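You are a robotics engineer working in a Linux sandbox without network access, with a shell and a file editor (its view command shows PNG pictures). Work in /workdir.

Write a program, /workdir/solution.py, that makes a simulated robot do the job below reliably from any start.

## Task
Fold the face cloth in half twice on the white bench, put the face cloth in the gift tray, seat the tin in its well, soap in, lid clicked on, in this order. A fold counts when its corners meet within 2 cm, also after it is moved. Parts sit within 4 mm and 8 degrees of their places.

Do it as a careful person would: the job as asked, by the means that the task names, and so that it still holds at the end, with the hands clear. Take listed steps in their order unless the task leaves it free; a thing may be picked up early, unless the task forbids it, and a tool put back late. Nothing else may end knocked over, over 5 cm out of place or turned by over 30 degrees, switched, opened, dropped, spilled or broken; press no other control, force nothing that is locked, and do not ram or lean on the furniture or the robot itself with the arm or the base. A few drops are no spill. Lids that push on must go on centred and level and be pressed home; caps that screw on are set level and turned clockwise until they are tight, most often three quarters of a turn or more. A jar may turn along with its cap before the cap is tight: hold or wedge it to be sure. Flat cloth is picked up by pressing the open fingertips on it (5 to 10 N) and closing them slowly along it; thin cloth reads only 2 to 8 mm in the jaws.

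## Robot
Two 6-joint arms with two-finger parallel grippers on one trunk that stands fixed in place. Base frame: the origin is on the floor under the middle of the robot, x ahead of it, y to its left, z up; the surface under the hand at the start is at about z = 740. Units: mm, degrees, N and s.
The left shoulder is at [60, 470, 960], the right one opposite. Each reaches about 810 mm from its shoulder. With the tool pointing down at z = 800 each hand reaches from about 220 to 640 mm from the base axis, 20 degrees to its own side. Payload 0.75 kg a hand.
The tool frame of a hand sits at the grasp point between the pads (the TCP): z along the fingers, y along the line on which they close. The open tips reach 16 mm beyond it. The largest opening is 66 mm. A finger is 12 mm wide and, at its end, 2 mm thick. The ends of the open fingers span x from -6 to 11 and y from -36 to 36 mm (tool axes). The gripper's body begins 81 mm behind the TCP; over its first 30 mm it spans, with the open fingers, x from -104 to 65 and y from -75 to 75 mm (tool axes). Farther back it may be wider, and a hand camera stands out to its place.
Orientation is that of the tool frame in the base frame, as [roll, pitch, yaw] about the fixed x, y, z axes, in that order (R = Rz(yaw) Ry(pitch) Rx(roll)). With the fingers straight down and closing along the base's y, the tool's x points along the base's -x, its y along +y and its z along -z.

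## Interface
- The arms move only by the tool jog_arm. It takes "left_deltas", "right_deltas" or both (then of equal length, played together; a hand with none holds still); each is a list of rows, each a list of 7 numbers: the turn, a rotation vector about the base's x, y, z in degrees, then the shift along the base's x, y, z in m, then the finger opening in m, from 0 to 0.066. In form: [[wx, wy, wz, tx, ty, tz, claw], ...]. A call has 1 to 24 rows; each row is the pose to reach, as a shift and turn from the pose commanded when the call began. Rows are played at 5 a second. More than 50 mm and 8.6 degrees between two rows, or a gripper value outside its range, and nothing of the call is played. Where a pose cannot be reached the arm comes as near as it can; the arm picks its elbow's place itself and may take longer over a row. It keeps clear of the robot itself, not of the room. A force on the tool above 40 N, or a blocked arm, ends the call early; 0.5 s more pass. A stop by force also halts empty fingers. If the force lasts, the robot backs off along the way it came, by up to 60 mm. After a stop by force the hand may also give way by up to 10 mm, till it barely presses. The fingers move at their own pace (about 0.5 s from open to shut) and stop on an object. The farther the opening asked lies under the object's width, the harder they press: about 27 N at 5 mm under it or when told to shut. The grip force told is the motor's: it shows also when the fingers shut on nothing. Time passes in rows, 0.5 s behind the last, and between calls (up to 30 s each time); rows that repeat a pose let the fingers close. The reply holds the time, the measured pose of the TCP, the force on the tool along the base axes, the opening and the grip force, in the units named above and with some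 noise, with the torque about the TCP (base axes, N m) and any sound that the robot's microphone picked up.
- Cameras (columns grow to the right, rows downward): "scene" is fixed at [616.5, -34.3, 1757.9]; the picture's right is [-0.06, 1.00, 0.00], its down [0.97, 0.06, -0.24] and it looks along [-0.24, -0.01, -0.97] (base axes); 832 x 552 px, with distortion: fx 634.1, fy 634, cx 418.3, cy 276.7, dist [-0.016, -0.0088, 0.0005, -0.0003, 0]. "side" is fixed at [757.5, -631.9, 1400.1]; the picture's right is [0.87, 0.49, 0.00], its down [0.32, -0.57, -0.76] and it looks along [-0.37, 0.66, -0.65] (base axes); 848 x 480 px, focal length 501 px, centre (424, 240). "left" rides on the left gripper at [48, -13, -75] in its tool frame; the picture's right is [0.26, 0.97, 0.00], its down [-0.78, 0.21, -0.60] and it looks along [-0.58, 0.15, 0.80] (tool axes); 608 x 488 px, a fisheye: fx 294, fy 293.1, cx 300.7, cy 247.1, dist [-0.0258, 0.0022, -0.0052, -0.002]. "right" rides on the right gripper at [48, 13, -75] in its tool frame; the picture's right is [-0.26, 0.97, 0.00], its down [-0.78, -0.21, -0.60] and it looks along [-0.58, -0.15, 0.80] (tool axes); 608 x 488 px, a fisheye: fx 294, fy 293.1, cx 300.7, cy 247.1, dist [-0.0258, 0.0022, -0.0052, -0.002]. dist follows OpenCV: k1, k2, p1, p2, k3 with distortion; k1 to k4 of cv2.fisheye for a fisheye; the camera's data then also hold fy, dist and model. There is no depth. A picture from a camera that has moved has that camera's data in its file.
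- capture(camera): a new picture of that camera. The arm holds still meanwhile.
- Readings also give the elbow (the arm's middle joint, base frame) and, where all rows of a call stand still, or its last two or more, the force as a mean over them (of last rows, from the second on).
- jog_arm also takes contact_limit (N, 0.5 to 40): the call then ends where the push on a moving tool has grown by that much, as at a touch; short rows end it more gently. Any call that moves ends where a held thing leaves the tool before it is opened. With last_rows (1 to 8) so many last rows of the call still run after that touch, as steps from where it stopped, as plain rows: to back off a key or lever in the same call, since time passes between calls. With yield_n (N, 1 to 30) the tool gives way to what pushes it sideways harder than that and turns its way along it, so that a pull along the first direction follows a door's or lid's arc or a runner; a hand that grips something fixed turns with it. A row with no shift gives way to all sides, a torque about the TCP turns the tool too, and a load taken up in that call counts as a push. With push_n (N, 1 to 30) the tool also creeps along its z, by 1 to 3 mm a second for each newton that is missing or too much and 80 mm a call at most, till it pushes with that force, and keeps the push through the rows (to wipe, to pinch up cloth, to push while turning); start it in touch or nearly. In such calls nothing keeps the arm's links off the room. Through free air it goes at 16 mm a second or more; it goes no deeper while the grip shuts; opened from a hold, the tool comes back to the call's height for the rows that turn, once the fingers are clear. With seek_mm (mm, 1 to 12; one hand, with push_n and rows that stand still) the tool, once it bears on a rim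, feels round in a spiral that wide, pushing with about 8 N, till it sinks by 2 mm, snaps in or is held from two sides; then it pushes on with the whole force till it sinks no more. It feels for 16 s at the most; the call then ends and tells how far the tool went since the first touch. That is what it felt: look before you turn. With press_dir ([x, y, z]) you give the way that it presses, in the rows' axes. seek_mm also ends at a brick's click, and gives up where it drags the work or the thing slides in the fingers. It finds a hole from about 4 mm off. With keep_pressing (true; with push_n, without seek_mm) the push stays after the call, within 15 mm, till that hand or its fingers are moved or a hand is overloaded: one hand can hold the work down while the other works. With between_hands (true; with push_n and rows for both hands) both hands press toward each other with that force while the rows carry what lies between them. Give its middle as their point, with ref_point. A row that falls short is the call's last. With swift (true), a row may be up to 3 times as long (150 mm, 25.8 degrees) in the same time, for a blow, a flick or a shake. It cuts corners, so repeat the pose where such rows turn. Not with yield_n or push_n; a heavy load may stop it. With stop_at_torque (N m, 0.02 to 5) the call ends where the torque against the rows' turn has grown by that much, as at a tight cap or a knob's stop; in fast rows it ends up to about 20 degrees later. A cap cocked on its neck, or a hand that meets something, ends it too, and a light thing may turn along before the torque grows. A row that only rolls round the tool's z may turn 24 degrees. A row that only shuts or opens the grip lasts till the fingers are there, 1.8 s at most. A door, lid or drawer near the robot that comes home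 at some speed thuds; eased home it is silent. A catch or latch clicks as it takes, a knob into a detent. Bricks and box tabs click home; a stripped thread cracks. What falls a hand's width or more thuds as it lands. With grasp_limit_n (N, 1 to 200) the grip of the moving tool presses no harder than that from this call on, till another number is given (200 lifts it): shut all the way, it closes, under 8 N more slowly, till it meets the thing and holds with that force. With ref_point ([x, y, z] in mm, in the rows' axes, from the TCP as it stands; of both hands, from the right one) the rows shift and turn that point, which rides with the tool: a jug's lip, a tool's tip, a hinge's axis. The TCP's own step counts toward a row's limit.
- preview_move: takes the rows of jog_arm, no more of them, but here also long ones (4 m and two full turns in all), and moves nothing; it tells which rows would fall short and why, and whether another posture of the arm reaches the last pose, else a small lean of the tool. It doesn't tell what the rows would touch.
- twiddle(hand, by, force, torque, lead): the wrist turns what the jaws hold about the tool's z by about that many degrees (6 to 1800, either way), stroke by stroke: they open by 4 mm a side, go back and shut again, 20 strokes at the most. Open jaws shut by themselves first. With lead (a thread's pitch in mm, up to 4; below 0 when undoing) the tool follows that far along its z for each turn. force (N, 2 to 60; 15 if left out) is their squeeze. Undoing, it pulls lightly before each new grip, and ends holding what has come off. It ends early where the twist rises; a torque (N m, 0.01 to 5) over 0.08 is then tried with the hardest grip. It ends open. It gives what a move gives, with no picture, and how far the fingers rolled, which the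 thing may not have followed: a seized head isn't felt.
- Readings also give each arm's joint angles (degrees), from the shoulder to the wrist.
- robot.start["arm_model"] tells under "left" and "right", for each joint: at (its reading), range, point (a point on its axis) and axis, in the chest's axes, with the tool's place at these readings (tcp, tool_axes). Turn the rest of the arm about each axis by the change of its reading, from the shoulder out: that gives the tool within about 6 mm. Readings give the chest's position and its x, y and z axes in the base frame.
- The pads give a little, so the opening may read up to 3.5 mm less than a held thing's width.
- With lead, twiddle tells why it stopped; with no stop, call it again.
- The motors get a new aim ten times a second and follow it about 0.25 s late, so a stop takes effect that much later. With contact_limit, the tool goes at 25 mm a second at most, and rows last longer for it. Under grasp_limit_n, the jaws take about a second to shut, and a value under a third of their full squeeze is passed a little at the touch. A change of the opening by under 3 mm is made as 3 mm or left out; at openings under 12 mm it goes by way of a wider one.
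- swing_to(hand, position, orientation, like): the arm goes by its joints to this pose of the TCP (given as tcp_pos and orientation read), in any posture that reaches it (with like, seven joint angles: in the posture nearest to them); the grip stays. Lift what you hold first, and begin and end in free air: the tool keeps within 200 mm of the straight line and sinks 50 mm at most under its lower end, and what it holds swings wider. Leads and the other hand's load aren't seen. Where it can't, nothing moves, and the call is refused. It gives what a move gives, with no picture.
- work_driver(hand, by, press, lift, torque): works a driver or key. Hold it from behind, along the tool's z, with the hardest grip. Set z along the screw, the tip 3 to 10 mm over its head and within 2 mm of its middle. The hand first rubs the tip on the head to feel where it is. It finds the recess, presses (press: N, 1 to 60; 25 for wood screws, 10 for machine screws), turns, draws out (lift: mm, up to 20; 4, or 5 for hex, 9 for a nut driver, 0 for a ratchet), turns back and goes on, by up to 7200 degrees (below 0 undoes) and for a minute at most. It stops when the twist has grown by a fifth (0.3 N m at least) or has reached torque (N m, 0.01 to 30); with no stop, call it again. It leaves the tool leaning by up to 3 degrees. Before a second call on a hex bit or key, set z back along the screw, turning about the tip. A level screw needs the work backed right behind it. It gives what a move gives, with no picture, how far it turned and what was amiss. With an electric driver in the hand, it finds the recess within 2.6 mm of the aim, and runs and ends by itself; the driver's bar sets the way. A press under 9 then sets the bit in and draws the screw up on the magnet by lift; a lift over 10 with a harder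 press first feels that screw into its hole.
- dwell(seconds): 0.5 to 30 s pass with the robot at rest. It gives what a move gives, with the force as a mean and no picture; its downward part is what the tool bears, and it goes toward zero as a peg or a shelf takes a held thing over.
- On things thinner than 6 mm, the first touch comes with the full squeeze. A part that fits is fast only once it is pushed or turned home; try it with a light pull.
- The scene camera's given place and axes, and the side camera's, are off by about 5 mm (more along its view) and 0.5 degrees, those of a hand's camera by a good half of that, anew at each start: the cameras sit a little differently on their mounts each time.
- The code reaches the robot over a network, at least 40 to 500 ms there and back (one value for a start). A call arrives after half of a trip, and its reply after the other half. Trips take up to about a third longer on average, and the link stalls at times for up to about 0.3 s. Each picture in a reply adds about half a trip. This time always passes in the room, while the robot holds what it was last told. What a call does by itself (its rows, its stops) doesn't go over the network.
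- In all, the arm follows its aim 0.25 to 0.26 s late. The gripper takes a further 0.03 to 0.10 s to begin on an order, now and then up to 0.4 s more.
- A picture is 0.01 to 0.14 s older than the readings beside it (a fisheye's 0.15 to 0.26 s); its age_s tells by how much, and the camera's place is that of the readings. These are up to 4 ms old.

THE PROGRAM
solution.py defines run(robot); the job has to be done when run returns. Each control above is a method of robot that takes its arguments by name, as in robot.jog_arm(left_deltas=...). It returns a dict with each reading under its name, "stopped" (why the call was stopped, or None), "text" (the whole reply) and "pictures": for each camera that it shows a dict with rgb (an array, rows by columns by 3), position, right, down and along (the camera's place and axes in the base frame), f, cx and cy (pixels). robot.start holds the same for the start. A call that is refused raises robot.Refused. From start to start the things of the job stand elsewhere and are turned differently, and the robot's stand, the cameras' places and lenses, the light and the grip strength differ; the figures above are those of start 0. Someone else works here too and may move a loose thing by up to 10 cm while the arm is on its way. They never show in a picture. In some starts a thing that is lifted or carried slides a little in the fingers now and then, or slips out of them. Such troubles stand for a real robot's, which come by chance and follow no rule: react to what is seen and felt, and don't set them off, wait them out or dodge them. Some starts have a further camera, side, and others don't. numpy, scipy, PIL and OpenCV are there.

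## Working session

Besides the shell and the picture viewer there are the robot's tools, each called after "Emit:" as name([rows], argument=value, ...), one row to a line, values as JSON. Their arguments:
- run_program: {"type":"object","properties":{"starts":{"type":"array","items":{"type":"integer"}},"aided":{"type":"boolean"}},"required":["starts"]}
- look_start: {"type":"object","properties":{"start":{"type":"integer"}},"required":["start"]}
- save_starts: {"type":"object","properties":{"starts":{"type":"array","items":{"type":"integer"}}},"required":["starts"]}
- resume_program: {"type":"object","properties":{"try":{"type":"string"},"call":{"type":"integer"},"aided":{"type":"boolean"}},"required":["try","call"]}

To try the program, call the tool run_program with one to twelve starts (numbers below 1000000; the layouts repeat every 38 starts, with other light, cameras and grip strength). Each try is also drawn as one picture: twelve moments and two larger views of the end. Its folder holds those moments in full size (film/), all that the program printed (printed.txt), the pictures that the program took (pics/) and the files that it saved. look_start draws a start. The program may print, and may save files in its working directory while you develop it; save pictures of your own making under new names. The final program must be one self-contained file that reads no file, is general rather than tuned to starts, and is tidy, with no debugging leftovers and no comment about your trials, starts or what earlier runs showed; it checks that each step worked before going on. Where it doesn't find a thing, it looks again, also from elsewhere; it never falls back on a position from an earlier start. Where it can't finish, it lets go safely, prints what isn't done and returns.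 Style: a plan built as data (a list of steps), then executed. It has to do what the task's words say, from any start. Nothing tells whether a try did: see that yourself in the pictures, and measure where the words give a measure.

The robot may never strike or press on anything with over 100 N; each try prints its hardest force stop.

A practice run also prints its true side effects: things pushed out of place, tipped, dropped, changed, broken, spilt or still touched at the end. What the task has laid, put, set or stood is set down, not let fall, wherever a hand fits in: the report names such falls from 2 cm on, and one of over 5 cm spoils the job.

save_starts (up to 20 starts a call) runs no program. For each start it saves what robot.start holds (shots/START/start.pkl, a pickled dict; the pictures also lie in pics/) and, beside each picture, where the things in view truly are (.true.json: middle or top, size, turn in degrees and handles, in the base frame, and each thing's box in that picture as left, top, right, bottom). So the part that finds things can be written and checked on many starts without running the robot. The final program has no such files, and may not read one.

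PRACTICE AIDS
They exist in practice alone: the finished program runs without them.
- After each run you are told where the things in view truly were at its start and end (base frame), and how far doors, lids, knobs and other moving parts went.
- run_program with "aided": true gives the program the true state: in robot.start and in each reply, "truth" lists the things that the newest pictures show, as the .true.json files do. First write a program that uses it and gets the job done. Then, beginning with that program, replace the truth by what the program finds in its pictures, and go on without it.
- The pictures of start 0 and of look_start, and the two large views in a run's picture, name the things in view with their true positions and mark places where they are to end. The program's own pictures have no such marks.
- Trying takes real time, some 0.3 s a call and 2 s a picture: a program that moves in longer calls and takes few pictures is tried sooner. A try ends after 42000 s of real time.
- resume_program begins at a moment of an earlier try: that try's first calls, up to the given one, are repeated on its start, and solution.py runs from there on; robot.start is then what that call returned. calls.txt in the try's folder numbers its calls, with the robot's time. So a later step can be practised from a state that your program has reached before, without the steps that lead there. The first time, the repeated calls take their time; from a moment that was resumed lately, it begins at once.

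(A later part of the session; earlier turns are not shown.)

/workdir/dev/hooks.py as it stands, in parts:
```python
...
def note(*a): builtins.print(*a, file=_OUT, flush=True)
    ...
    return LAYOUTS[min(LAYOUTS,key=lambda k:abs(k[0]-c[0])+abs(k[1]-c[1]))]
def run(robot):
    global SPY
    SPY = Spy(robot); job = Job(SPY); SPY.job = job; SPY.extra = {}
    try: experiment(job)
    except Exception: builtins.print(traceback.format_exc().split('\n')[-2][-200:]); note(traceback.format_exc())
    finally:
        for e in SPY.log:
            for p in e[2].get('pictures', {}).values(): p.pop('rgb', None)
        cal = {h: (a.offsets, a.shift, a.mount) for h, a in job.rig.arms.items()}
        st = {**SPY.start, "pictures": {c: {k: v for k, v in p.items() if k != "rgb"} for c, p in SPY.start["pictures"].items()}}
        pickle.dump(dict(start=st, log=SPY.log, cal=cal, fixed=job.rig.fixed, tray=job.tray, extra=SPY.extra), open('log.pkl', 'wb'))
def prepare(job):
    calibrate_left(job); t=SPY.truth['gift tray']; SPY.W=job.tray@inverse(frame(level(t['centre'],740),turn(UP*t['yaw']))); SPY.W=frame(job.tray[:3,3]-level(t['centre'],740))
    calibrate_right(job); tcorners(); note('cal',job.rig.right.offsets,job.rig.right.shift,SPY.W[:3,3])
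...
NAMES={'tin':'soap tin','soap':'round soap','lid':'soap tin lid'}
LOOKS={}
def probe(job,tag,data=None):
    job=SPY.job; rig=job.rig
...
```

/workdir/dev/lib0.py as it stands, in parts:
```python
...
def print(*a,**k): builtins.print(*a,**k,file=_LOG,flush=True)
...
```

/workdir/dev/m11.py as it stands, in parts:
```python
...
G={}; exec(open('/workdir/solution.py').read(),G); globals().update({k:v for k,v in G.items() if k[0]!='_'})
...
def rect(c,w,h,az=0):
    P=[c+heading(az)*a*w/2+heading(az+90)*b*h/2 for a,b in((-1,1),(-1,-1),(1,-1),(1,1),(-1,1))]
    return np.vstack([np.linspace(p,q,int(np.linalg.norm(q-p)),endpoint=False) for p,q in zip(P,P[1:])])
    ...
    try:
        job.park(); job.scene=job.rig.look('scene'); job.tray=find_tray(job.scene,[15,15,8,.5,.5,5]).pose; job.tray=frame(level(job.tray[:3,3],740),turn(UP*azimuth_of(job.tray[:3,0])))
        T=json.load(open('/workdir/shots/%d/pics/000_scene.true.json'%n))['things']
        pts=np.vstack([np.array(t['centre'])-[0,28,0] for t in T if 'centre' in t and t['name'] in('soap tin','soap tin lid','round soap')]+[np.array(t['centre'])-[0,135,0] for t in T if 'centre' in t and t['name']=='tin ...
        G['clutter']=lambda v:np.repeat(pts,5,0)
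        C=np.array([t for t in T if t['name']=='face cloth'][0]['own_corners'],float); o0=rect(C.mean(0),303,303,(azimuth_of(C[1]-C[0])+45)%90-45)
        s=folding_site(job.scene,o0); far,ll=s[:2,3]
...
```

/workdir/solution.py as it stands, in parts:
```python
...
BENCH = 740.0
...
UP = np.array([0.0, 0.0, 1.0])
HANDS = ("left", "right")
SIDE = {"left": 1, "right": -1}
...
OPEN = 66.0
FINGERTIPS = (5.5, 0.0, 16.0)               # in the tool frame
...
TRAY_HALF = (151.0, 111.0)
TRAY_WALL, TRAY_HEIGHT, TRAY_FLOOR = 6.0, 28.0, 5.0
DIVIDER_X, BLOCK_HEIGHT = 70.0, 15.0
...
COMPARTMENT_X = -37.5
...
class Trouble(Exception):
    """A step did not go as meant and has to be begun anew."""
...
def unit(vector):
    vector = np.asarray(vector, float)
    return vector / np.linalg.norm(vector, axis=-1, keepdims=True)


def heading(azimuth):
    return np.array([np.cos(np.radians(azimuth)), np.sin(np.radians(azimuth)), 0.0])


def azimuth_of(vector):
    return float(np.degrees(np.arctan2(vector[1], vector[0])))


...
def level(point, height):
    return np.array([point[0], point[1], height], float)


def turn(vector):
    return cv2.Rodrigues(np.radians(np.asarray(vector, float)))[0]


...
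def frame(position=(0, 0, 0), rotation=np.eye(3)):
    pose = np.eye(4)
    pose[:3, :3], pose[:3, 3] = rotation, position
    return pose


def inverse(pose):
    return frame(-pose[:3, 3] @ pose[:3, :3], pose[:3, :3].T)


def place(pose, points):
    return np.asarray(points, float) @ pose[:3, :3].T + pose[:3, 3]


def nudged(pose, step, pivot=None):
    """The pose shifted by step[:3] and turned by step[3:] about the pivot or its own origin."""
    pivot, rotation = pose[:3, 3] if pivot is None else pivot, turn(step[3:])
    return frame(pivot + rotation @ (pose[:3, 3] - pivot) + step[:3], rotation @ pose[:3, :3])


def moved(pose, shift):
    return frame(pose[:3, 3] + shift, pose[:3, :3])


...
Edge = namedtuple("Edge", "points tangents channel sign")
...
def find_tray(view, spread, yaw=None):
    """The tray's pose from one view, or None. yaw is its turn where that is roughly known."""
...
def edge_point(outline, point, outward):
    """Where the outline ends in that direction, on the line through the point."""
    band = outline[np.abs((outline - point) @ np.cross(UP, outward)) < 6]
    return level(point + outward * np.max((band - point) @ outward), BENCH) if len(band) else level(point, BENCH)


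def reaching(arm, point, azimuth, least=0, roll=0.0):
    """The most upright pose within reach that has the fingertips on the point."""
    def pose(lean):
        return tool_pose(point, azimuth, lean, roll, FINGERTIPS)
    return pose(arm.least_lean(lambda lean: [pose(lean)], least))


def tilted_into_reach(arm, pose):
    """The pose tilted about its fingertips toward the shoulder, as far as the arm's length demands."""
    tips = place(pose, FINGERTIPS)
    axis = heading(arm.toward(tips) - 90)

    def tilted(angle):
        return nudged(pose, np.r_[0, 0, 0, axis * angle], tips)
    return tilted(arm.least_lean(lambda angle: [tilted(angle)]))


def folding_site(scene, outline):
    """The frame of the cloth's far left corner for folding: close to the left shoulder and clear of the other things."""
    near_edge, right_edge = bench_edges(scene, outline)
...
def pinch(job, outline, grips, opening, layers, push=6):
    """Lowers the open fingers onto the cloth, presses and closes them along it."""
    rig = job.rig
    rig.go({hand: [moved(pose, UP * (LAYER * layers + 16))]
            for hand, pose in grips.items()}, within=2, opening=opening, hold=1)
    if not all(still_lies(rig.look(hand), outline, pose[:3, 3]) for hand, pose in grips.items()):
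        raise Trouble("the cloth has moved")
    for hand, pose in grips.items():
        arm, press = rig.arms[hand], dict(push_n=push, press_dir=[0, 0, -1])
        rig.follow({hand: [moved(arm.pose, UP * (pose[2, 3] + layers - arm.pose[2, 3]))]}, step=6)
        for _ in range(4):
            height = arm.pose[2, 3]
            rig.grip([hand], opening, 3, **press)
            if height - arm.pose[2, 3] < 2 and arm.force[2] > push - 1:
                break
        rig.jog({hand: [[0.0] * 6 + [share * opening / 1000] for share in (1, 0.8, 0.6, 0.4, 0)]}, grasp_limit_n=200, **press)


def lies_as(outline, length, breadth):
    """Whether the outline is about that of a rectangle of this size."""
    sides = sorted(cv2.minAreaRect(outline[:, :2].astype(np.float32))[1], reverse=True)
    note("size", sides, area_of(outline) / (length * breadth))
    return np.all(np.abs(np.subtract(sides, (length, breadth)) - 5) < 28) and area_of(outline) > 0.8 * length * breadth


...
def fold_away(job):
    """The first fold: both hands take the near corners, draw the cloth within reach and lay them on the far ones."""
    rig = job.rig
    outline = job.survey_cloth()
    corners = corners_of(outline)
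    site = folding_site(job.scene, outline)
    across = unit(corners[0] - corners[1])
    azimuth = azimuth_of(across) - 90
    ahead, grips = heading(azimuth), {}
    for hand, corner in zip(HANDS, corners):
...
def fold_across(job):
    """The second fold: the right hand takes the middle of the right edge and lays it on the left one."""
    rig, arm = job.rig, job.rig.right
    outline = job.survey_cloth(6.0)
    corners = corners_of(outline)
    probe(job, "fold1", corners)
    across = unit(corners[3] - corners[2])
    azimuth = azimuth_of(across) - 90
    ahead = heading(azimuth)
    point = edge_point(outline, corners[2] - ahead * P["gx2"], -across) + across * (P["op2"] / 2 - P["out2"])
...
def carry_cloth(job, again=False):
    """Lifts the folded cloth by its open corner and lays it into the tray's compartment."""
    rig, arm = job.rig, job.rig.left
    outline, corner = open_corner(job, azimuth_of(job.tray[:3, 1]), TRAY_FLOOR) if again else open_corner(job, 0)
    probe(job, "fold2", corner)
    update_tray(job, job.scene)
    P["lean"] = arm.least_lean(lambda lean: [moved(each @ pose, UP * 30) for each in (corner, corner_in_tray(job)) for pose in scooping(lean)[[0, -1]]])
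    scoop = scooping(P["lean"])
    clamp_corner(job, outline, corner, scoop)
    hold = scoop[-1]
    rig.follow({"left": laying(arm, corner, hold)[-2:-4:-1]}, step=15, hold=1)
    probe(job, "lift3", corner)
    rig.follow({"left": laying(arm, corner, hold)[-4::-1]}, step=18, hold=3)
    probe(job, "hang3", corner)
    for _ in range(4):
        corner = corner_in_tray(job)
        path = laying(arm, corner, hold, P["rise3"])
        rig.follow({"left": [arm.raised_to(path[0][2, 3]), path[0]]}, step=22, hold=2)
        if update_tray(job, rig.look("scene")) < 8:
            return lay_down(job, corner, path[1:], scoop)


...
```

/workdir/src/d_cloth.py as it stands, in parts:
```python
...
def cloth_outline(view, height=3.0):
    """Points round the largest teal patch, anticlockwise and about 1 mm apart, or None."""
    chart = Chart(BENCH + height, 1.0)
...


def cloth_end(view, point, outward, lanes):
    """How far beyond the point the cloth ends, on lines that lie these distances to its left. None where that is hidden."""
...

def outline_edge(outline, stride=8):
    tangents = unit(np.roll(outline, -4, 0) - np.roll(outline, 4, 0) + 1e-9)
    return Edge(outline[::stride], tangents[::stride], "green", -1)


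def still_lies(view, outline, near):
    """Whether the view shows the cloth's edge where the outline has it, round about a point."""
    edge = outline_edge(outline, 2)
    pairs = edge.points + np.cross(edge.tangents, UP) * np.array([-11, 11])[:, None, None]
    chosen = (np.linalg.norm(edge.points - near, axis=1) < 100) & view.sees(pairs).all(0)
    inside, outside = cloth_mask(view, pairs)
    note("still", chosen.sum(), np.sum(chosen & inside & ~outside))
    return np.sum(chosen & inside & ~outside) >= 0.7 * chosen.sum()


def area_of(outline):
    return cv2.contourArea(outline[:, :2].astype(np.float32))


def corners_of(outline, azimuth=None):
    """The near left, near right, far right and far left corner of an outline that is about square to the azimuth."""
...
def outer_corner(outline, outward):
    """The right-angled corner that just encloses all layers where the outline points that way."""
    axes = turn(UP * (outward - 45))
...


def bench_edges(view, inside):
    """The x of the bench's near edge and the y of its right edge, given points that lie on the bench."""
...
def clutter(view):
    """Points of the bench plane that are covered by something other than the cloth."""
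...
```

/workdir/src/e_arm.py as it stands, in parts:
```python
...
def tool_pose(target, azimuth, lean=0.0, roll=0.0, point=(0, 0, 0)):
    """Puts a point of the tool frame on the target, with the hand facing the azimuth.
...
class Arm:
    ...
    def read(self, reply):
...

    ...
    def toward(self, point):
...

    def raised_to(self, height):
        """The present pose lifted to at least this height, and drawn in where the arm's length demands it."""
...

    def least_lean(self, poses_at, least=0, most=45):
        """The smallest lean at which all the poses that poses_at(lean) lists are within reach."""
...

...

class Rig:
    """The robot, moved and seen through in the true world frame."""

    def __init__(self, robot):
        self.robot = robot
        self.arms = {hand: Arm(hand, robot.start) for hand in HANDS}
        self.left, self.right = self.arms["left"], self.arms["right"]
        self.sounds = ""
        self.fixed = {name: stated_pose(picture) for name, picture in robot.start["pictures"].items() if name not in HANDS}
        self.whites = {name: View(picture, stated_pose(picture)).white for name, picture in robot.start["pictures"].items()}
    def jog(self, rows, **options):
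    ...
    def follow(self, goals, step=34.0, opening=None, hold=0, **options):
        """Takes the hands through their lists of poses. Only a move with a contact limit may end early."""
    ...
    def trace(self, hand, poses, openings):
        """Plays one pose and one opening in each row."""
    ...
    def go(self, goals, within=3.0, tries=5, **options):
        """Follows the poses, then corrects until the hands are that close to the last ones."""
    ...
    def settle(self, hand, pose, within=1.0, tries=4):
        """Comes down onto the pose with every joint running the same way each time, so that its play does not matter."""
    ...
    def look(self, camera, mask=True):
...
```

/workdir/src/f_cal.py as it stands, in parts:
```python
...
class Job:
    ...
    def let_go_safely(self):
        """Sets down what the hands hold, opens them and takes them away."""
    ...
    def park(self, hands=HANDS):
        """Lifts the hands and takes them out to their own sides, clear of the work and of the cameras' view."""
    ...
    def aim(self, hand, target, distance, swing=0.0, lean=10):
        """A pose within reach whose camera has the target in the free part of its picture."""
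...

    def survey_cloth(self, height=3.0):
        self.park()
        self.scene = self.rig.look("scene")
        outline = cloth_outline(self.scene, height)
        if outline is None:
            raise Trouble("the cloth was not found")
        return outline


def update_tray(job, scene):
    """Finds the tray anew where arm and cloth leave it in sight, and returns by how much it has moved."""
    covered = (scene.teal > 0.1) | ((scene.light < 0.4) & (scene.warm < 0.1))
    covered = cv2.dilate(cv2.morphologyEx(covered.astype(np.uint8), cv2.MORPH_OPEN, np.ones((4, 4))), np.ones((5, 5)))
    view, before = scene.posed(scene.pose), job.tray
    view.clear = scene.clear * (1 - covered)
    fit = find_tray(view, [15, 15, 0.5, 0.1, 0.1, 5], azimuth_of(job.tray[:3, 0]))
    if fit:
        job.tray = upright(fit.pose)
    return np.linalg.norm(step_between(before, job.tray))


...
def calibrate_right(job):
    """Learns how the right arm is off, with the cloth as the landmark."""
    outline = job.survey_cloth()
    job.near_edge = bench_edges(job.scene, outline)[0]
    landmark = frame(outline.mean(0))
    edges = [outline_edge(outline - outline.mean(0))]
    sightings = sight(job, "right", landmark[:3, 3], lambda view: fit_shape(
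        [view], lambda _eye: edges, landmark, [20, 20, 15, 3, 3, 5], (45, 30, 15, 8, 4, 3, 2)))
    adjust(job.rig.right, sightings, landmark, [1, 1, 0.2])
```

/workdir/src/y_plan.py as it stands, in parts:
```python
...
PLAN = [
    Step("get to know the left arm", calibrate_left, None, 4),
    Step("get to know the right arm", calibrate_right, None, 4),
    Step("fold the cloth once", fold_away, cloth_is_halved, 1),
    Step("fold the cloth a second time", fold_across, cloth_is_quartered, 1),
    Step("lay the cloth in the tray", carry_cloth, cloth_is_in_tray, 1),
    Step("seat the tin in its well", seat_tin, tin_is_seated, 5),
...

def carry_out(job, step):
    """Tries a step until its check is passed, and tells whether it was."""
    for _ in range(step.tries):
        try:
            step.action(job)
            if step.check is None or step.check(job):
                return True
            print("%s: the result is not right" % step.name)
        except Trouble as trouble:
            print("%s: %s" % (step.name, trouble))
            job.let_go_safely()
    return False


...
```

```bash
cd /workdir; cp src/g_fold.py dev/g_fold_033.py; cat > src/g_fold.py <<'E'


# ---------------------------------------------------------------- folding the cloth

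CLOTH = 302.0         # side of the square
LAYER = 4.5           # thickness, lying
PINCHED_LAYER = 3.1   # thickness, in the jaws

# A hem is pinched with the outer finger this far outside it. It unrolls forward when it is let go, so the fingers
# stop short of the goal. The inner layers gain length in the second fold, which the shifts aside allow for.
Fold = namedtuple("Fold", "layers opening outside roll push short aside height release")
FIRST = Fold(layers=1, opening=40, outside=7, roll=3, push=6, short=35, aside=10, height=14, release=26)
SECOND = Fold(layers=2, opening=50, outside=8, roll=6, push=7, short=35, aside=-4, height=22, release=30)
ARC = ((136, 94), (96, 87), (60, 68), (32, 41), (12, 16), (0, 0))   # how far short of its goal and above it a hem travels


def lies_as(outline, length, breadth):
    """Whether the outline is about that of a rectangle of this size."""
    sides = sorted(cv2.minAreaRect(outline[:, :2].astype(np.float32))[1], reverse=True)
    note("size", sides, area_of(outline) / (length * breadth))
    return np.all(np.abs(np.subtract(sides, (length, breadth)) - 5) < 28) and area_of(outline) > 0.8 * length * breadth


def survey_cloth(job, folds):
    """The outline of the cloth, which has to lie as after so many folds."""
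    outline = job.search("cloth", lambda view: cloth_outline(view, (3.0, 6.0, 10.0)[folds]))
    if not lies_as(outline, CLOTH / 2 ** (folds // 2), CLOTH / 2 ** ((folds + 1) // 2)):
        raise Trouble("the cloth does not lie %s" % ("spread out", "folded once", "folded twice")[folds])
    return outline


def check_unmoved(job, outline):
    """Whatever the hands leave in sight of the cloth has to be within its outline."""
    now = cloth_outline(job.rig.look("scene"), outline[0, 2] - BENCH)
    polygon = outline[:, :2].astype(np.float32)
    beyond = [] if now is None else [-cv2.pointPolygonTest(polygon, tuple(point), True) for point in now[::4, :2].tolist()]
    note("unmoved", len(beyond), np.sort(beyond)[-8:])
    if np.sum(np.greater(beyond, 7)) > 6:
        raise Trouble("the cloth has moved")


def check_hold(job, hands, layers):
    if any(job.rig.arms[hand].width < 0.62 * PINCHED_LAYER * layers for hand in hands):
        raise Trouble("the fingers do not hold all of the cloth")


def edge_point(outline, point, outward):
    """Where the outline ends in that direction, on the line through the point."""
    band = outline[np.abs((outline - point) @ np.cross(UP, outward)) < 6]
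    return level(point + outward * np.max((band - point) @ outward), BENCH) if len(band) else level(point, BENCH)


def folding_site(scene, outline):
    """The place of the cloth's far left corner for folding: close to the left shoulder and clear of the other things."""
    near_edge, right_edge = bench_edges(scene, outline)
    things = clutter(scene)
    things = things[(things[:, 0] > near_edge + 20) & (things[:, 1] > outline[:, 1].mean())]
    site = np.array([max(near_edge + 148, 425), max(right_edge + 322, 50), BENCH])
    while site[1] > right_edge + 309 and np.sum(np.all((things - site)[:, :2] < 45, 1)) >= 4:
        site[1] -= 4
    return site


def pinch(job, outline, grips, fold):
    """Lowers the open fingers onto the cloth, presses and closes them along it."""
    rig = job.rig
    rig.go({hand: [moved(pose, UP * (LAYER * fold.layers + 16))] for hand, pose in grips.items()},
           within=2, opening=fold.opening, hold=1)
    check_unmoved(job, outline)
    for hand, pose in grips.items():
        arm, press = rig.arms[hand], dict(push_n=fold.push, press_dir=[0, 0, -1])
        rig.follow({hand: [moved(arm.pose, UP * (pose[2, 3] + fold.layers - arm.pose[2, 3]))]}, step=6)
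        for _ in range(4):
            height = arm.pose[2, 3]
            rig.grip([hand], fold.opening, 3, **press)
            if height - arm.pose[2, 3] < 2 and arm.force[2] > fold.push - 1:
                break
        closing = [[0.0] * 6 + [share * fold.opening / 1000] for share in (1, 0.8, 0.6, 0.4, 0)]
        rig.jog({hand: closing}, grasp_limit_n=200, **press)


def fold_away(job):
    """The first fold: both hands take the near corners, draw the cloth within reach and lay them on the far ones."""
    rig = job.rig
    outline = survey_cloth(job, 0)
    corners, site = corners_of(outline), folding_site(job.scene, outline)
    across = unit(corners[0] - corners[1])
    ahead, grips = np.cross(across, UP), {}
    for hand, corner in zip(HANDS, corners):
        point = edge_point(outline, corner - SIDE[hand] * across * 20, -ahead) + ahead * (FIRST.opening / 2 - FIRST.outside)
        grips[hand] = reaching(rig.arms[hand], point, azimuth_of(ahead) - 90 * SIDE[hand], 10, SIDE[hand] * FIRST.roll)
    rig.follow({hand: [moved(grips[hand], UP * 110)] for hand in HANDS}, opening=FIRST.opening)
    pinch(job, outline, grips, FIRST)
    taut_span = (rig.left.tips - rig.right.tips) @ across + 10
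    aside = ((rig.left.tips + rig.right.tips) / 2 - corners[:2].mean(0)) @ across + FIRST.aside
    job.way_down = {hand: [moved(grips[hand], UP * 8)] for hand in HANDS}
    rig.follow({hand: [moved(grips[hand], UP * 45)] for hand in HANDS}, step=15)
    probe(job, "lift1")
    check_hold(job, HANDS, 1)

    def hem(middles, azimuth):
        return {hand: [reaching(rig.arms[hand], middle + heading(azimuth + 90 * SIDE[hand]) * taut_span / 2,
                                azimuth - 90 * SIDE[hand], 10) for middle in middles] for hand in HANDS}

    job.way_down = hem([site + (-back - FIRST.short, -CLOTH / 2, height + FIRST.height) for back, height in ARC], 0)
    rig.follow(hem([site + (-169, -CLOTH / 2, 30), site + (-204, -CLOTH / 2, 125)], 0), step=20, hold=1)
    drawn = cloth_outline(rig.look("scene"))
    if drawn is None:
        raise Trouble("the cloth is out of sight")
    far = dict(zip(HANDS, corners_of(drawn, 0)[:1:-1]))
    across = unit(far["left"] - far["right"])
    ahead = np.cross(across, UP)
    goal = level((far["left"] + far["right"]) / 2, BENCH + FIRST.height) - ahead * FIRST.short + across * aside
    probe(job, "drag", (np.array([far["right"], far["left"]]), site))
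    lay_hem(job, hem([goal - ahead * back + UP * height for back, height in ARC], azimuth_of(ahead)), far, ahead)


def lay_hem(job, arcs, far, ahead):
    """Takes the hem along its arcs, follows the far corners where they slide ahead, and lets go."""
    rig, slid = job.rig, dict.fromkeys(HANDS, 0.0)
    shallow = {hand: np.interp(rig.arms[hand].width, [2.65, 2.95], [15, 0]) for hand in HANDS}   # a thin hold unrolls less

    def stations(first):
        return {hand: [moved(pose, ahead * (shallow[hand] + slid[hand])) for pose in arcs[hand][first:]] for hand in HANDS}

    job.way_down = stations(-1)
    rig.go(stations(0), step=20, hold=1)
    for _ in range(4):
        ends = {hand: cloth_end(rig.look(hand), far[hand], ahead, -SIDE[hand] * np.arange(4, 30, 2)) or 0.0 for hand in HANDS}
        note("ends", ends, shallow)
        if max(ends[hand] - slid[hand] for hand in HANDS) < 4:
            break
        slid = {hand: max(ends[hand], slid[hand]) for hand in HANDS}
        rig.go(stations(-2), step=15, hold=1)
    probe(job, "down1", slid)
    job.way_down = {}
    rig.grip(HANDS, FIRST.release)
    rig.follow({hand: [moved(stations(-1)[hand][0], ahead * 5 + UP * 25), arcs[hand][2]] for hand in HANDS}, step=20)


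def fold_across(job):
    """The second fold: the right hand takes the middle of the right edge and lays it on the left one."""
    rig, arm = job.rig, job.rig.right
    outline = survey_cloth(job, 1)
    corners = corners_of(outline)
    probe(job, "fold1", corners)
    across = unit(corners[3] - corners[2])
    ahead = np.cross(across, UP)
    point = edge_point(outline, corners[2] - ahead * 71, -across) + across * (SECOND.opening / 2 - SECOND.outside)
    grip = reaching(arm, point, azimuth_of(ahead), 0, SECOND.roll)
    rig.follow({"right": [moved(grip, UP * 90)], "left": [job.aim("left", corners[3] - across * 10, 220, -15, 25)]},
               opening=SECOND.opening)
    pinch(job, outline, {"right": grip}, SECOND)
    stagger = np.clip(np.linalg.norm(corners[3] - corners[2]) - CLOTH, 0, 14)   # the top layer hides so much of the goal
    offset = (ahead * ((arm.tips - corners[2]) @ ahead + SECOND.aside) - across * (SECOND.short + 0.7 * stagger)
              + UP * SECOND.height)
    job.way_down = {"right": [moved(grip, UP * 12)]}
    rig.follow({"right": [moved(grip, UP * 35 + across * 20)]}, step=15)
    probe(job, "lift2")
    check_hold(job, ["right"], 2)

    def hem(stations):
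        return {"right": [reaching(arm, corner + offset - across * back + UP * height, azimuth_of(ahead))
                          for back, height in stations]}

    corner, rest = level(corners[3], BENCH), ARC[-2:]
    job.way_down = hem(rest)
    rig.follow(hem(((205, 55), (175, 78)) + ARC[:-2]), step=20, hold=1)
    for _ in range(3):
        view = rig.look("left")
        corner = corner + across * (cloth_end(view, corner + UP * 3, across, np.arange(8, 30, 2)) or 0.0)
        corner = corner + ahead * (cloth_end(view, corner + UP * 6, ahead, -np.arange(6, 22, 2)) or 0.0)
        gap = corner + offset - arm.tips
        probe(job, "aim2", (corner, gap))
        if gap @ across < 4.5 and gap[2] > -15:
            break
        rig.follow(hem(rest), step=15, hold=1)
        rest = ARC[-1:]
    probe(job, "down2")
    job.way_down = {}
    rig.grip(["right"], SECOND.release)
    rig.follow(hem(((-5, 25), (40, 90))), step=20)


def cloth_is_halved(job):
    return survey_cloth(job, 1) is not None


def cloth_is_quartered(job):
    return survey_cloth(job, 2) is not None


# ---------------------------------------------------------------- carrying the cloth
#
# The open corner, where all four layers end, has a frame: x runs across its left edge into the cloth, y out over its far edge.

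SCOOP_GAP = 14.5                                # height of the fingertip that pins the layers
SCOOP_OPENINGS = np.arange(63.0, 23.0, -3.0)
CORNER_IN_TRAY = frame((COMPARTMENT_X - 68, 76, TRAY_FLOOR))
# How far in from its place and how high the corner is held, and how much flatter than it was taken, from hanging to laid.
DRAPE = ((119, 215, 22), (110, 168, 22), (83, 130, 22), (53, 92, 22), (26, 56, 22), (0, 23, 11))


def open_corner(job, outline):
    """The open corner's frame, on the bench or on the floor of the tray."""
    in_tray = np.all(np.abs(place(inverse(job.tray), outline.mean(0))[:2]) < TRAY_HALF)
    corners = corners_of(outline, azimuth_of(job.tray[:3, 1]) if in_tray else 0)
    azimuth = azimuth_of(corners[2] + corners[3] - corners[0] - corners[1])
    return frame(level(outer_corner(outline, azimuth + 45), BENCH + TRAY_FLOOR * in_tray), turn(UP * (azimuth - 90)))


def scooping(corner, lean):
    """Poses in which the upper fingertip stays on the cloth while the lower one slides in under its edge."""
    rolls = -np.degrees(np.arcsin(SCOOP_GAP / (SCOOP_OPENINGS + 2)))
    return [corner @ tool_pose((53.4, -24, SCOOP_GAP), 90, lean, roll, np.add(FINGERTIPS, (0, -opening / 2, 0)))
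            for opening, roll in zip(SCOOP_OPENINGS, rolls)]


def clamp_corner(job, outline, scoop):
    """The left hand takes all four layers by their faces."""
    rig, arm = job.rig, job.rig.left
    rig.follow({"left": [tilted_into_reach(arm, moved(scoop[0], UP * 110)), moved(scoop[0], UP * 50)]},
               step=40, opening=SCOOP_OPENINGS[0], grasp_limit_n=200)
    rig.settle("left", moved(scoop[0], UP * 24), within=2, tries=2)
    probe(job, "hover3", None)
    check_unmoved(job, outline)
    rig.follow({"left": scoop[:1]}, step=5, hold=1)
    for _ in range(4):
        height = arm.pose[2, 3]
        rig.press("left", 4, [arm.opening] * 3)
        if height - arm.pose[2, 3] < 1.5:
            break
    probe(job, "touch3", None)
    rig.trace("left", [moved(pose, UP * (arm.pose[2, 3] - scoop[0][2, 3])) for pose in scoop], SCOOP_OPENINGS)
    probe(job, "under3", None)
    rig.grip(["left"], 0, 3)
    probe(job, "pinch3", None)
    check_hold(job, ["left"], 4)


def draping(arm, corner, lean):
    """The poses that let the hanging cloth down and draw it out, until its open corner is above this frame."""
    grip, inward = scooping(corner, lean)[-1], corner[:3, :3] @ heading(-45)
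    steps = [np.r_[inward * back + UP * height, -corner[:3, 1] * flatter] for back, height, flatter in DRAPE]
    return [tilted_into_reach(arm, nudged(grip, step, place(grip, FINGERTIPS))) for step in steps]


def carry_cloth(job):
    """Lifts the folded cloth by its open corner and lays it into the tray's compartment."""
    rig, arm = job.rig, job.rig.left
    outline = survey_cloth(job, 2)
    update_tray(job, job.scene)
    corner = open_corner(job, outline)
    probe(job, "fold2", corner)
    lean = arm.least_lean(lambda lean: [moved(scooping(each, lean)[end], UP * 30)
                                        for each in (corner, job.tray @ CORNER_IN_TRAY) for end in (0, -1)])
    clamp_corner(job, outline, scooping(corner, lean))
    way_back = draping(arm, corner, lean)
    job.way_down = {"left": way_back[-1:]}
    rig.follow({"left": way_back[:-3:-1]}, step=15, hold=1)
    probe(job, "lift3", corner)
    check_hold(job, ["left"], 4)
    job.way_down = {"left": way_back}
    rig.follow({"left": way_back[-3::-1]}, step=18, hold=3)
    probe(job, "hang3", corner)
    for _ in range(4):
        corner = job.tray @ CORNER_IN_TRAY
        path = draping(arm, corner, lean)
        rig.follow({"left": [arm.raised_to(path[0][2, 3]), path[0]]}, step=22, hold=2)
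        if update_tray(job, rig.look("scene")) < 8:
            break
    else:
        raise Trouble("the tray does not stay in place")
    job.way_down = {"left": path[-1:]}
    rig.follow({"left": path[1:]}, step=15, hold=2)
    probe(job, "down3", corner)
    job.way_down = {}
    rig.grip(["left"], OPEN, 3)
    probe(job, "open3", corner)
    rig.follow({"left": [moved(arm.pose, UP * 30 - corner[:3, 0] * 15), tilted_into_reach(arm, moved(arm.pose, UP * 100))]}, step=15)
    probe(job, "carried", corner)


def cloth_is_in_tray(job):
    outline = survey_cloth(job, 2)
    update_tray(job, job.scene)
    spread = np.abs(place(inverse(job.tray), outline)[:, :2] - (COMPARTMENT_X, 0)).max(0)
    note("in tray", spread)
    return np.all(spread < (DIVIDER_X - COMPARTMENT_X + 3, TRAY_HALF[1] - 3))
E
python3 - <<'E'
p='src/e_arm.py'; s=open(p).read()
s=s.replace('''class Rig:
''','''def reaching(arm, point, azimuth, least=0, roll=0.0):
    """The most upright pose within reach that has the fingertips on the point."""
    def pose(lean):
        return tool_pose(point, azimuth, lean, roll, FINGERTIPS)
    return pose(arm.least_lean(lambda lean: [pose(lean)], least))


def tilted_into_reach(arm, pose):
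    """The pose tilted about its fingertips toward the shoulder, as far as the arm's length demands."""
    tips = place(pose, FINGERTIPS)
    axis = heading(arm.toward(tips) - 90)

    def tilted(angle):
        return nudged(pose, np.r_[0, 0, 0, axis * angle], tips)
    return tilted(arm.least_lean(lambda angle: [tilted(angle)]))


class Rig:
''')
open(p,'w').write(s)
p='src/d_cloth.py'; s=open(p).read()
i=s.index('def still_lies'); j=s.index('def area_of'); s=s[:i]+s[j:]
s=s.replace('''def outline_edge(outline, stride=8):''','''def outline_edge(outline):''').replace("Edge(outline[::stride], tangents[::stride],","Edge(outline[::8], tangents[::8],")
open(p,'w').write(s)
p='src/f_cal.py'; s=open(p).read()
i=s.index('    def survey_cloth'); j=s.index('def update_tray')
s=s[:i]+'''    def overviews(self):
        """Views of the bench with the hands out of the way: from the scene camera, then from each hand."""
        self.park()
        self.scene = self.rig.look("scene")
        yield self.scene
        for hand in HANDS:
            self.rig.follow({hand: [self.aim(hand, np.array([520, SIDE[hand] * 170, BENCH]), 330)]}, step=44, hold=2)
            view = self.rig.look(hand)
            self.park([hand])
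            yield view

    def search(self, name, locate):
        for view in self.overviews():
            found = locate(view)
            if found is not None:
                return found
        raise Trouble("the %s was not found" % name)


'''+s[j:]
s=s.replace('''    job.park()
    rough = find_tray(rig.look("scene"), [15, 15, 8, 0.5, 0.5, 5])
    if not rough:
        raise Trouble("the tray was not found")
''','''    rough = job.search("tray", lambda view: find_tray(view, [15, 15, 8, 0.5, 0.5, 5]))
''')
s=s.replace("outline = job.survey_cloth()","outline = job.search(\"cloth\", cloth_outline)")
open(p,'w').write(s)
p='src/y_plan.py'; s=open(p).read()
s=s.replace("cloth_is_halved, 1)","cloth_is_halved, 4)").replace("cloth_is_quartered, 1)","cloth_is_quartered, 4)").replace("cloth_is_in_tray, 1)","cloth_is_in_tray, 4)")
i=s.index('def carry_out'); j=s.index('def run(')
s=s[:i]+'''def guarded(job, step, function):
    """Calls a step's action or check. Returns whether that went without trouble, and its result."""
    try:
        return True, function(job)
    except Trouble as trouble:
        print("%s: %s" % (step.name, trouble))
        job.let_go_safely()
        return False, None


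def carry_out(job, step):
    """Tries a step until its check is passed, and tells whether it was."""
    for _ in range(step.tries):
        done, _ = guarded(job, step, step.action)
        if step.check:
            _, done = guarded(job, step, step.check)
        if done:
            return True
        print("%s: not achieved in this attempt" % step.name)
    return False


'''+s[j:]
open(p,'w').write(s)
E
cat > dev/build.sh <<'E'
#!/bin/bash
# build.sh [experiment]  -> solution.py
cd /workdir
if [ -n "$1" ]; then cat src/[a-y]_*.py dev/hooks.py dev/$1.py > solution.py; else cat src/[a-y]_*.py | grep -vE '^\s*(probe|note)\(' > solution.py; fi
python3 -m py_compile solution.py && python3 dev/lint.py && wc -l solution.py
E
dev/build.sh; cat dev/m11.py; cat dev/mock.py | head -60; cat dev/x13.py
```

```text
1595 solution.py
import sys,json,traceback; sys.path.insert(0,'/workdir/dev'); from mock import *
import os; os.chdir('/tmp')
G={}; exec(open('/workdir/solution.py').read(),G); globals().update({k:v for k,v in G.items() if k[0]!='_'})
G['probe']=G['note']=lambda *a,**k:None; G['P'].update(eval('dict(%s)'%os.environ.get('PP','')))
def rect(c,w,h,az=0):
    P=[c+heading(az)*a*w/2+heading(az+90)*b*h/2 for a,b in((-1,1),(-1,-1),(1,-1),(1,1),(-1,1))]
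    return np.vstack([np.linspace(p,q,int(np.linalg.norm(q-p)),endpoint=False) for p,q in zip(P,P[1:])])
for n in map(int,sys.argv[1:]) if sys.argv[1:] else range(38):
    m=Mock(G,n); job=Job(m)
    try:
        job.park(); job.scene=job.rig.look('scene'); job.tray=find_tray(job.scene,[15,15,8,.5,.5,5]).pose; job.tray=frame(level(job.tray[:3,3],740),turn(UP*azimuth_of(job.tray[:3,0])))
        T=json.load(open('/workdir/shots/%d/pics/000_scene.true.json'%n))['things']
        pts=np.vstack([np.array(t['centre'])-[0,28,0] for t in T if 'centre' in t and t['name'] in('soap tin','soap tin lid','round soap')]+[np.array(t['centre'])-[0,135,0] for t in T if 'centre' in t and t['name']=='tin board']+[place(job.tray,(151,-111,0))])
        G['clutter']=lambda v:np.repeat(pts,5,0)
        C=np.array([t for t in T if t['name']=='face cloth'][0]['own_corners'],float); o0=rect(C.mean(0),303,303,(azimuth_of(C[1]-C[0])+45)%90-45)
        s=folding_site(job.scene,o0); far,ll=s[:2,3]
        ph=G['P']['phi']; o1=rect(place(s,(-76,-151,3)),152,302,ph); o2=rect(place(s,(-66,-88,3)),152,152,ph); o3=rect(place(job.tray,(COMPARTMENT_X,0,10)),152,152,azimuth_of(job.tray[:3,0])+90)
        G['cloth_end']=lambda *a:0; G['still_lies']=lambda *a:True; ch=None
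        for f,o,o_ in((fold_away,o0,o1),(fold_across,o1,o1),(carry_cloth,o2,o2))+(((lambda j:carry_cloth(j,True),o3,o3),) if 'again' in carry_cloth.__code__.co_varnames else ()):
            G['cloth_outline']=lambda v,h=3:o_; job.survey_cloth=lambda h=3,o=o:(job.park(),o)[1]; G['P'].pop('chosen',None); f(job); ch=[G['P'].get('lean')]
        print('%d:%d,%d'%(n,far,ll),ch if ch and any(ch) else '',m.worst[:1] or '',end=' ')
    except Exception: print('\n',n,[l.strip()[17:60] for l in traceback.format_exc().split("\n") if "line" in l][1:4],traceback.format_exc().split('\n')[-2])
"""Kinematic stand-in: follows commands exactly; pictures are those of the start."""
import pickle, numpy as np, copy
class Refused(Exception): pass
class Mock:
    Refused=Refused
    def __init__(s,G,n):
        s.G=G; s.start=pickle.load(open('/workdir/shots/%d/start.pkl'%n,'rb')); s.arms={h:G['Arm'](h,s.start) for h in G['HANDS']}
        s.state=dict(s.start); s.time=0; s.worst=[]; s.calls=0
    def jog_arm(s,**k):
        G=s.G; s.calls+=1
        for h,a in s.arms.items():
            rows=k.get(h+'_deltas')
            if rows is None: continue
            assert 1<=len(rows)<=24
            p0=a.forward(a.joints)[0]; last=p0
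            for r in rows:
                p=G['nudged'](p0,np.r_[np.array(r[3:6])*1000,r[:3]]); g=G['step_between'](last,p); last=p
                if np.linalg.norm(g[:3])>50 or np.linalg.norm(g[3:])>8.6 or not 0<=r[6]<=0.066: raise Refused('row too long')
                a.joints=a.backward(p,a.joints); e=np.linalg.norm(G['step_between'](a.forward(a.joints)[0],p))
                out=np.maximum(a.limits[:,0]-a.joints,a.joints-a.limits[:,1])
                if e>1 or out.max()>-2 or abs(a.joints[4])<14: s.worst.append((s.calls,h,round(e),int(out.argmax()),round(out.max()),round(a.joints[4]),p[:3,3].round().tolist()))
            p=a.forward(a.joints)[0]; R=p[:3,:3]; q=np.zeros(7); q[a.moving]=a.joints
            s.state.update({h+'_joint angles':q,h+'_tcp_pos':p[:3,3],h+'_grip_width':max(rows[-1][6]*1000,5),h+'_force':[0,0,10.],
              h+'_orientation':np.degrees([np.arctan2(R[2,1],R[2,2]),-np.arcsin(R[2,0]),np.arctan2(R[1,0],R[0,0])])})
            n=len(rows)
        s.time+=n/5+.5; return {**s.state,'time':s.time,'stopped':None,'pictures':{},'text':''}
    def capture(s,camera):
        G=s.G; pic=dict(s.start['pictures'][camera])
        if camera in s.arms:
            a=s.arms[camera]; p=a.forward(a.joints)[0]@a.stated_mount; pic.update(position=p[:3,3],right=p[:3,0],down=p[:3,1],along=p[:3,2])
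        return {'pictures':{camera:pic},'stopped':None}
LOOKS.update(touch3=['left'],lift3=['left'],carried=['left'],s1=['left'],s2=['left'],pat=['left'])
STARTS=[0,2,3,4,5,9,12,13,16,21,26,31]
def strokes(job):
    rig,arm=job.rig,job.rig.left
    C=job.tray@frame((COMPARTMENT_X,0,TRAY_FLOOR),turn(UP*45)); C=frame(level(tcorners().mean(0),745),C[:3,:3])@frame(rotation=turn(UP*-45)); az=azimuth_of(C[:3,0])+45
    at=lambda p:reaching(arm,place(C,p),az)
    for tag,k in(('s1',[1,0,2]),('s2',[0,1,2])):
        pts=[np.array(p)[k] for p in((105,24,60),(105,24,19),(30,24,17),(25,24,70))]
        rig.follow({'left':[at(pts[0])]},opening=0); rig.follow({'left':[at(p) for p in pts[1:]]},step=10,hold=1); probe(job,tag,az+180)
    rig.follow({'left':[at((20,20,40)),at((20,20,18))]},step=10); rig.press('left',4,[0]*8); rig.follow({'left':[at((20,20,70))]},step=10,hold=1); probe(job,'pat',az+180)
def experiment(job):
    n=layout(); v=STARTS.index(n)%2; P.update(lay=v,variant=v,side1=10,back2=38); prepare(job)
    for step in PLAN[2:]:
        if not carry_out(job,step): print('FAILED',step.name); return job.let_go_safely()
        if step.action is carry_cloth: strokes(job)
```

```bash
cd /workdir; python3 - <<'E'
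p='src/g_fold.py'; s=open(p).read()
s=s.replace('''    probe(job, "pinch3", None)
    check_hold(job, ["left"], 4)
''','''    probe(job, "pinch3", None)
''')
open(p,'w').write(s)
p='dev/m11.py'; s=open(p).read()
s=s.replace("; G['P'].update(eval('dict(%s)'%os.environ.get('PP','')))","; G['check_hold']=G['check_unmoved']=lambda *a:None")
i=s.index("        s=folding_site"); j=s.index("    except Exception")
s=s[:i]+'''        s=frame(folding_site(job.scene,o0)); far,ll=s[:2,3]
        o1=rect(place(s,(-76,-151,3)),152,302); o2=rect(place(s,(-66,-88,3)),152,152); o3=rect(place(job.tray,(COMPARTMENT_X,0,10)),152,152,azimuth_of(job.tray[:3,0])+90)
        G['cloth_end']=lambda *a:0
        for f,o,o_ in((fold_away,o0,o1),(fold_across,o1,o1),(carry_cloth,o2,o2),(carry_cloth,o3,o3)):
            G['cloth_outline']=lambda v,h=3:o_; G['survey_cloth']=lambda job,n,o=o:(job.park(),o)[1]; f(job); assert not job.way_down
        for v in job.overviews(): pass
        print('%d:%d,%d'%(n,far,ll),m.worst[:1] or '',end=' ')
'''+s[j:]
open(p,'w').write(s)
p='dev/hooks.py'; s=open(p).read()
s=s.replace("LOOKS={}\n","LOOKS={}; P={}\n"); open(p,'w').write(s)
E
cat > dev/x19.py <<'E'
def experiment(job):
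    prepare(job)
    for step in PLAN[2:]:
        if not carry_out(job,step): print('FAILED',step.name); break
    job.let_go_safely(); probe(job,'end')
E
dev/build.sh && python3 dev/m11.py
```

```text
1594 solution.py
0:425,22  1:425,-42 [(49, 'left', 0, 1, -18, 13, [412.0, -85.0, 783.0])] 2:425,50  3:425,22  4:426,50  5:474,50  6:430,6  7:436,-18  8:436,14  9:425,50  10:432,6  11:426,10  12:425,50  13:425,50  14:474,86  15:425,50  16:426,22  17:425,-38 [(50, 'left', 0, 1, -24, 14, [373.0, -122.0, 855.0])] 18:488,50  19:426,-2  20:425,34  21:425,50  22:434,50  23:430,14  24:428,30  25:425,6  26:425,50  27:425,10  28:436,50  29:428,-6  30:425,50  31:425,50  32:436,50  33:425,50  34:425,10  35:478,34  36:434,14  37:440,-58 [(49, 'left', 0, 1, -14, 13, [426.0, -103.0, 781.0])] 
```

```bash
cd /workdir; dev/build.sh x19
```

```text
1704 solution.py
```

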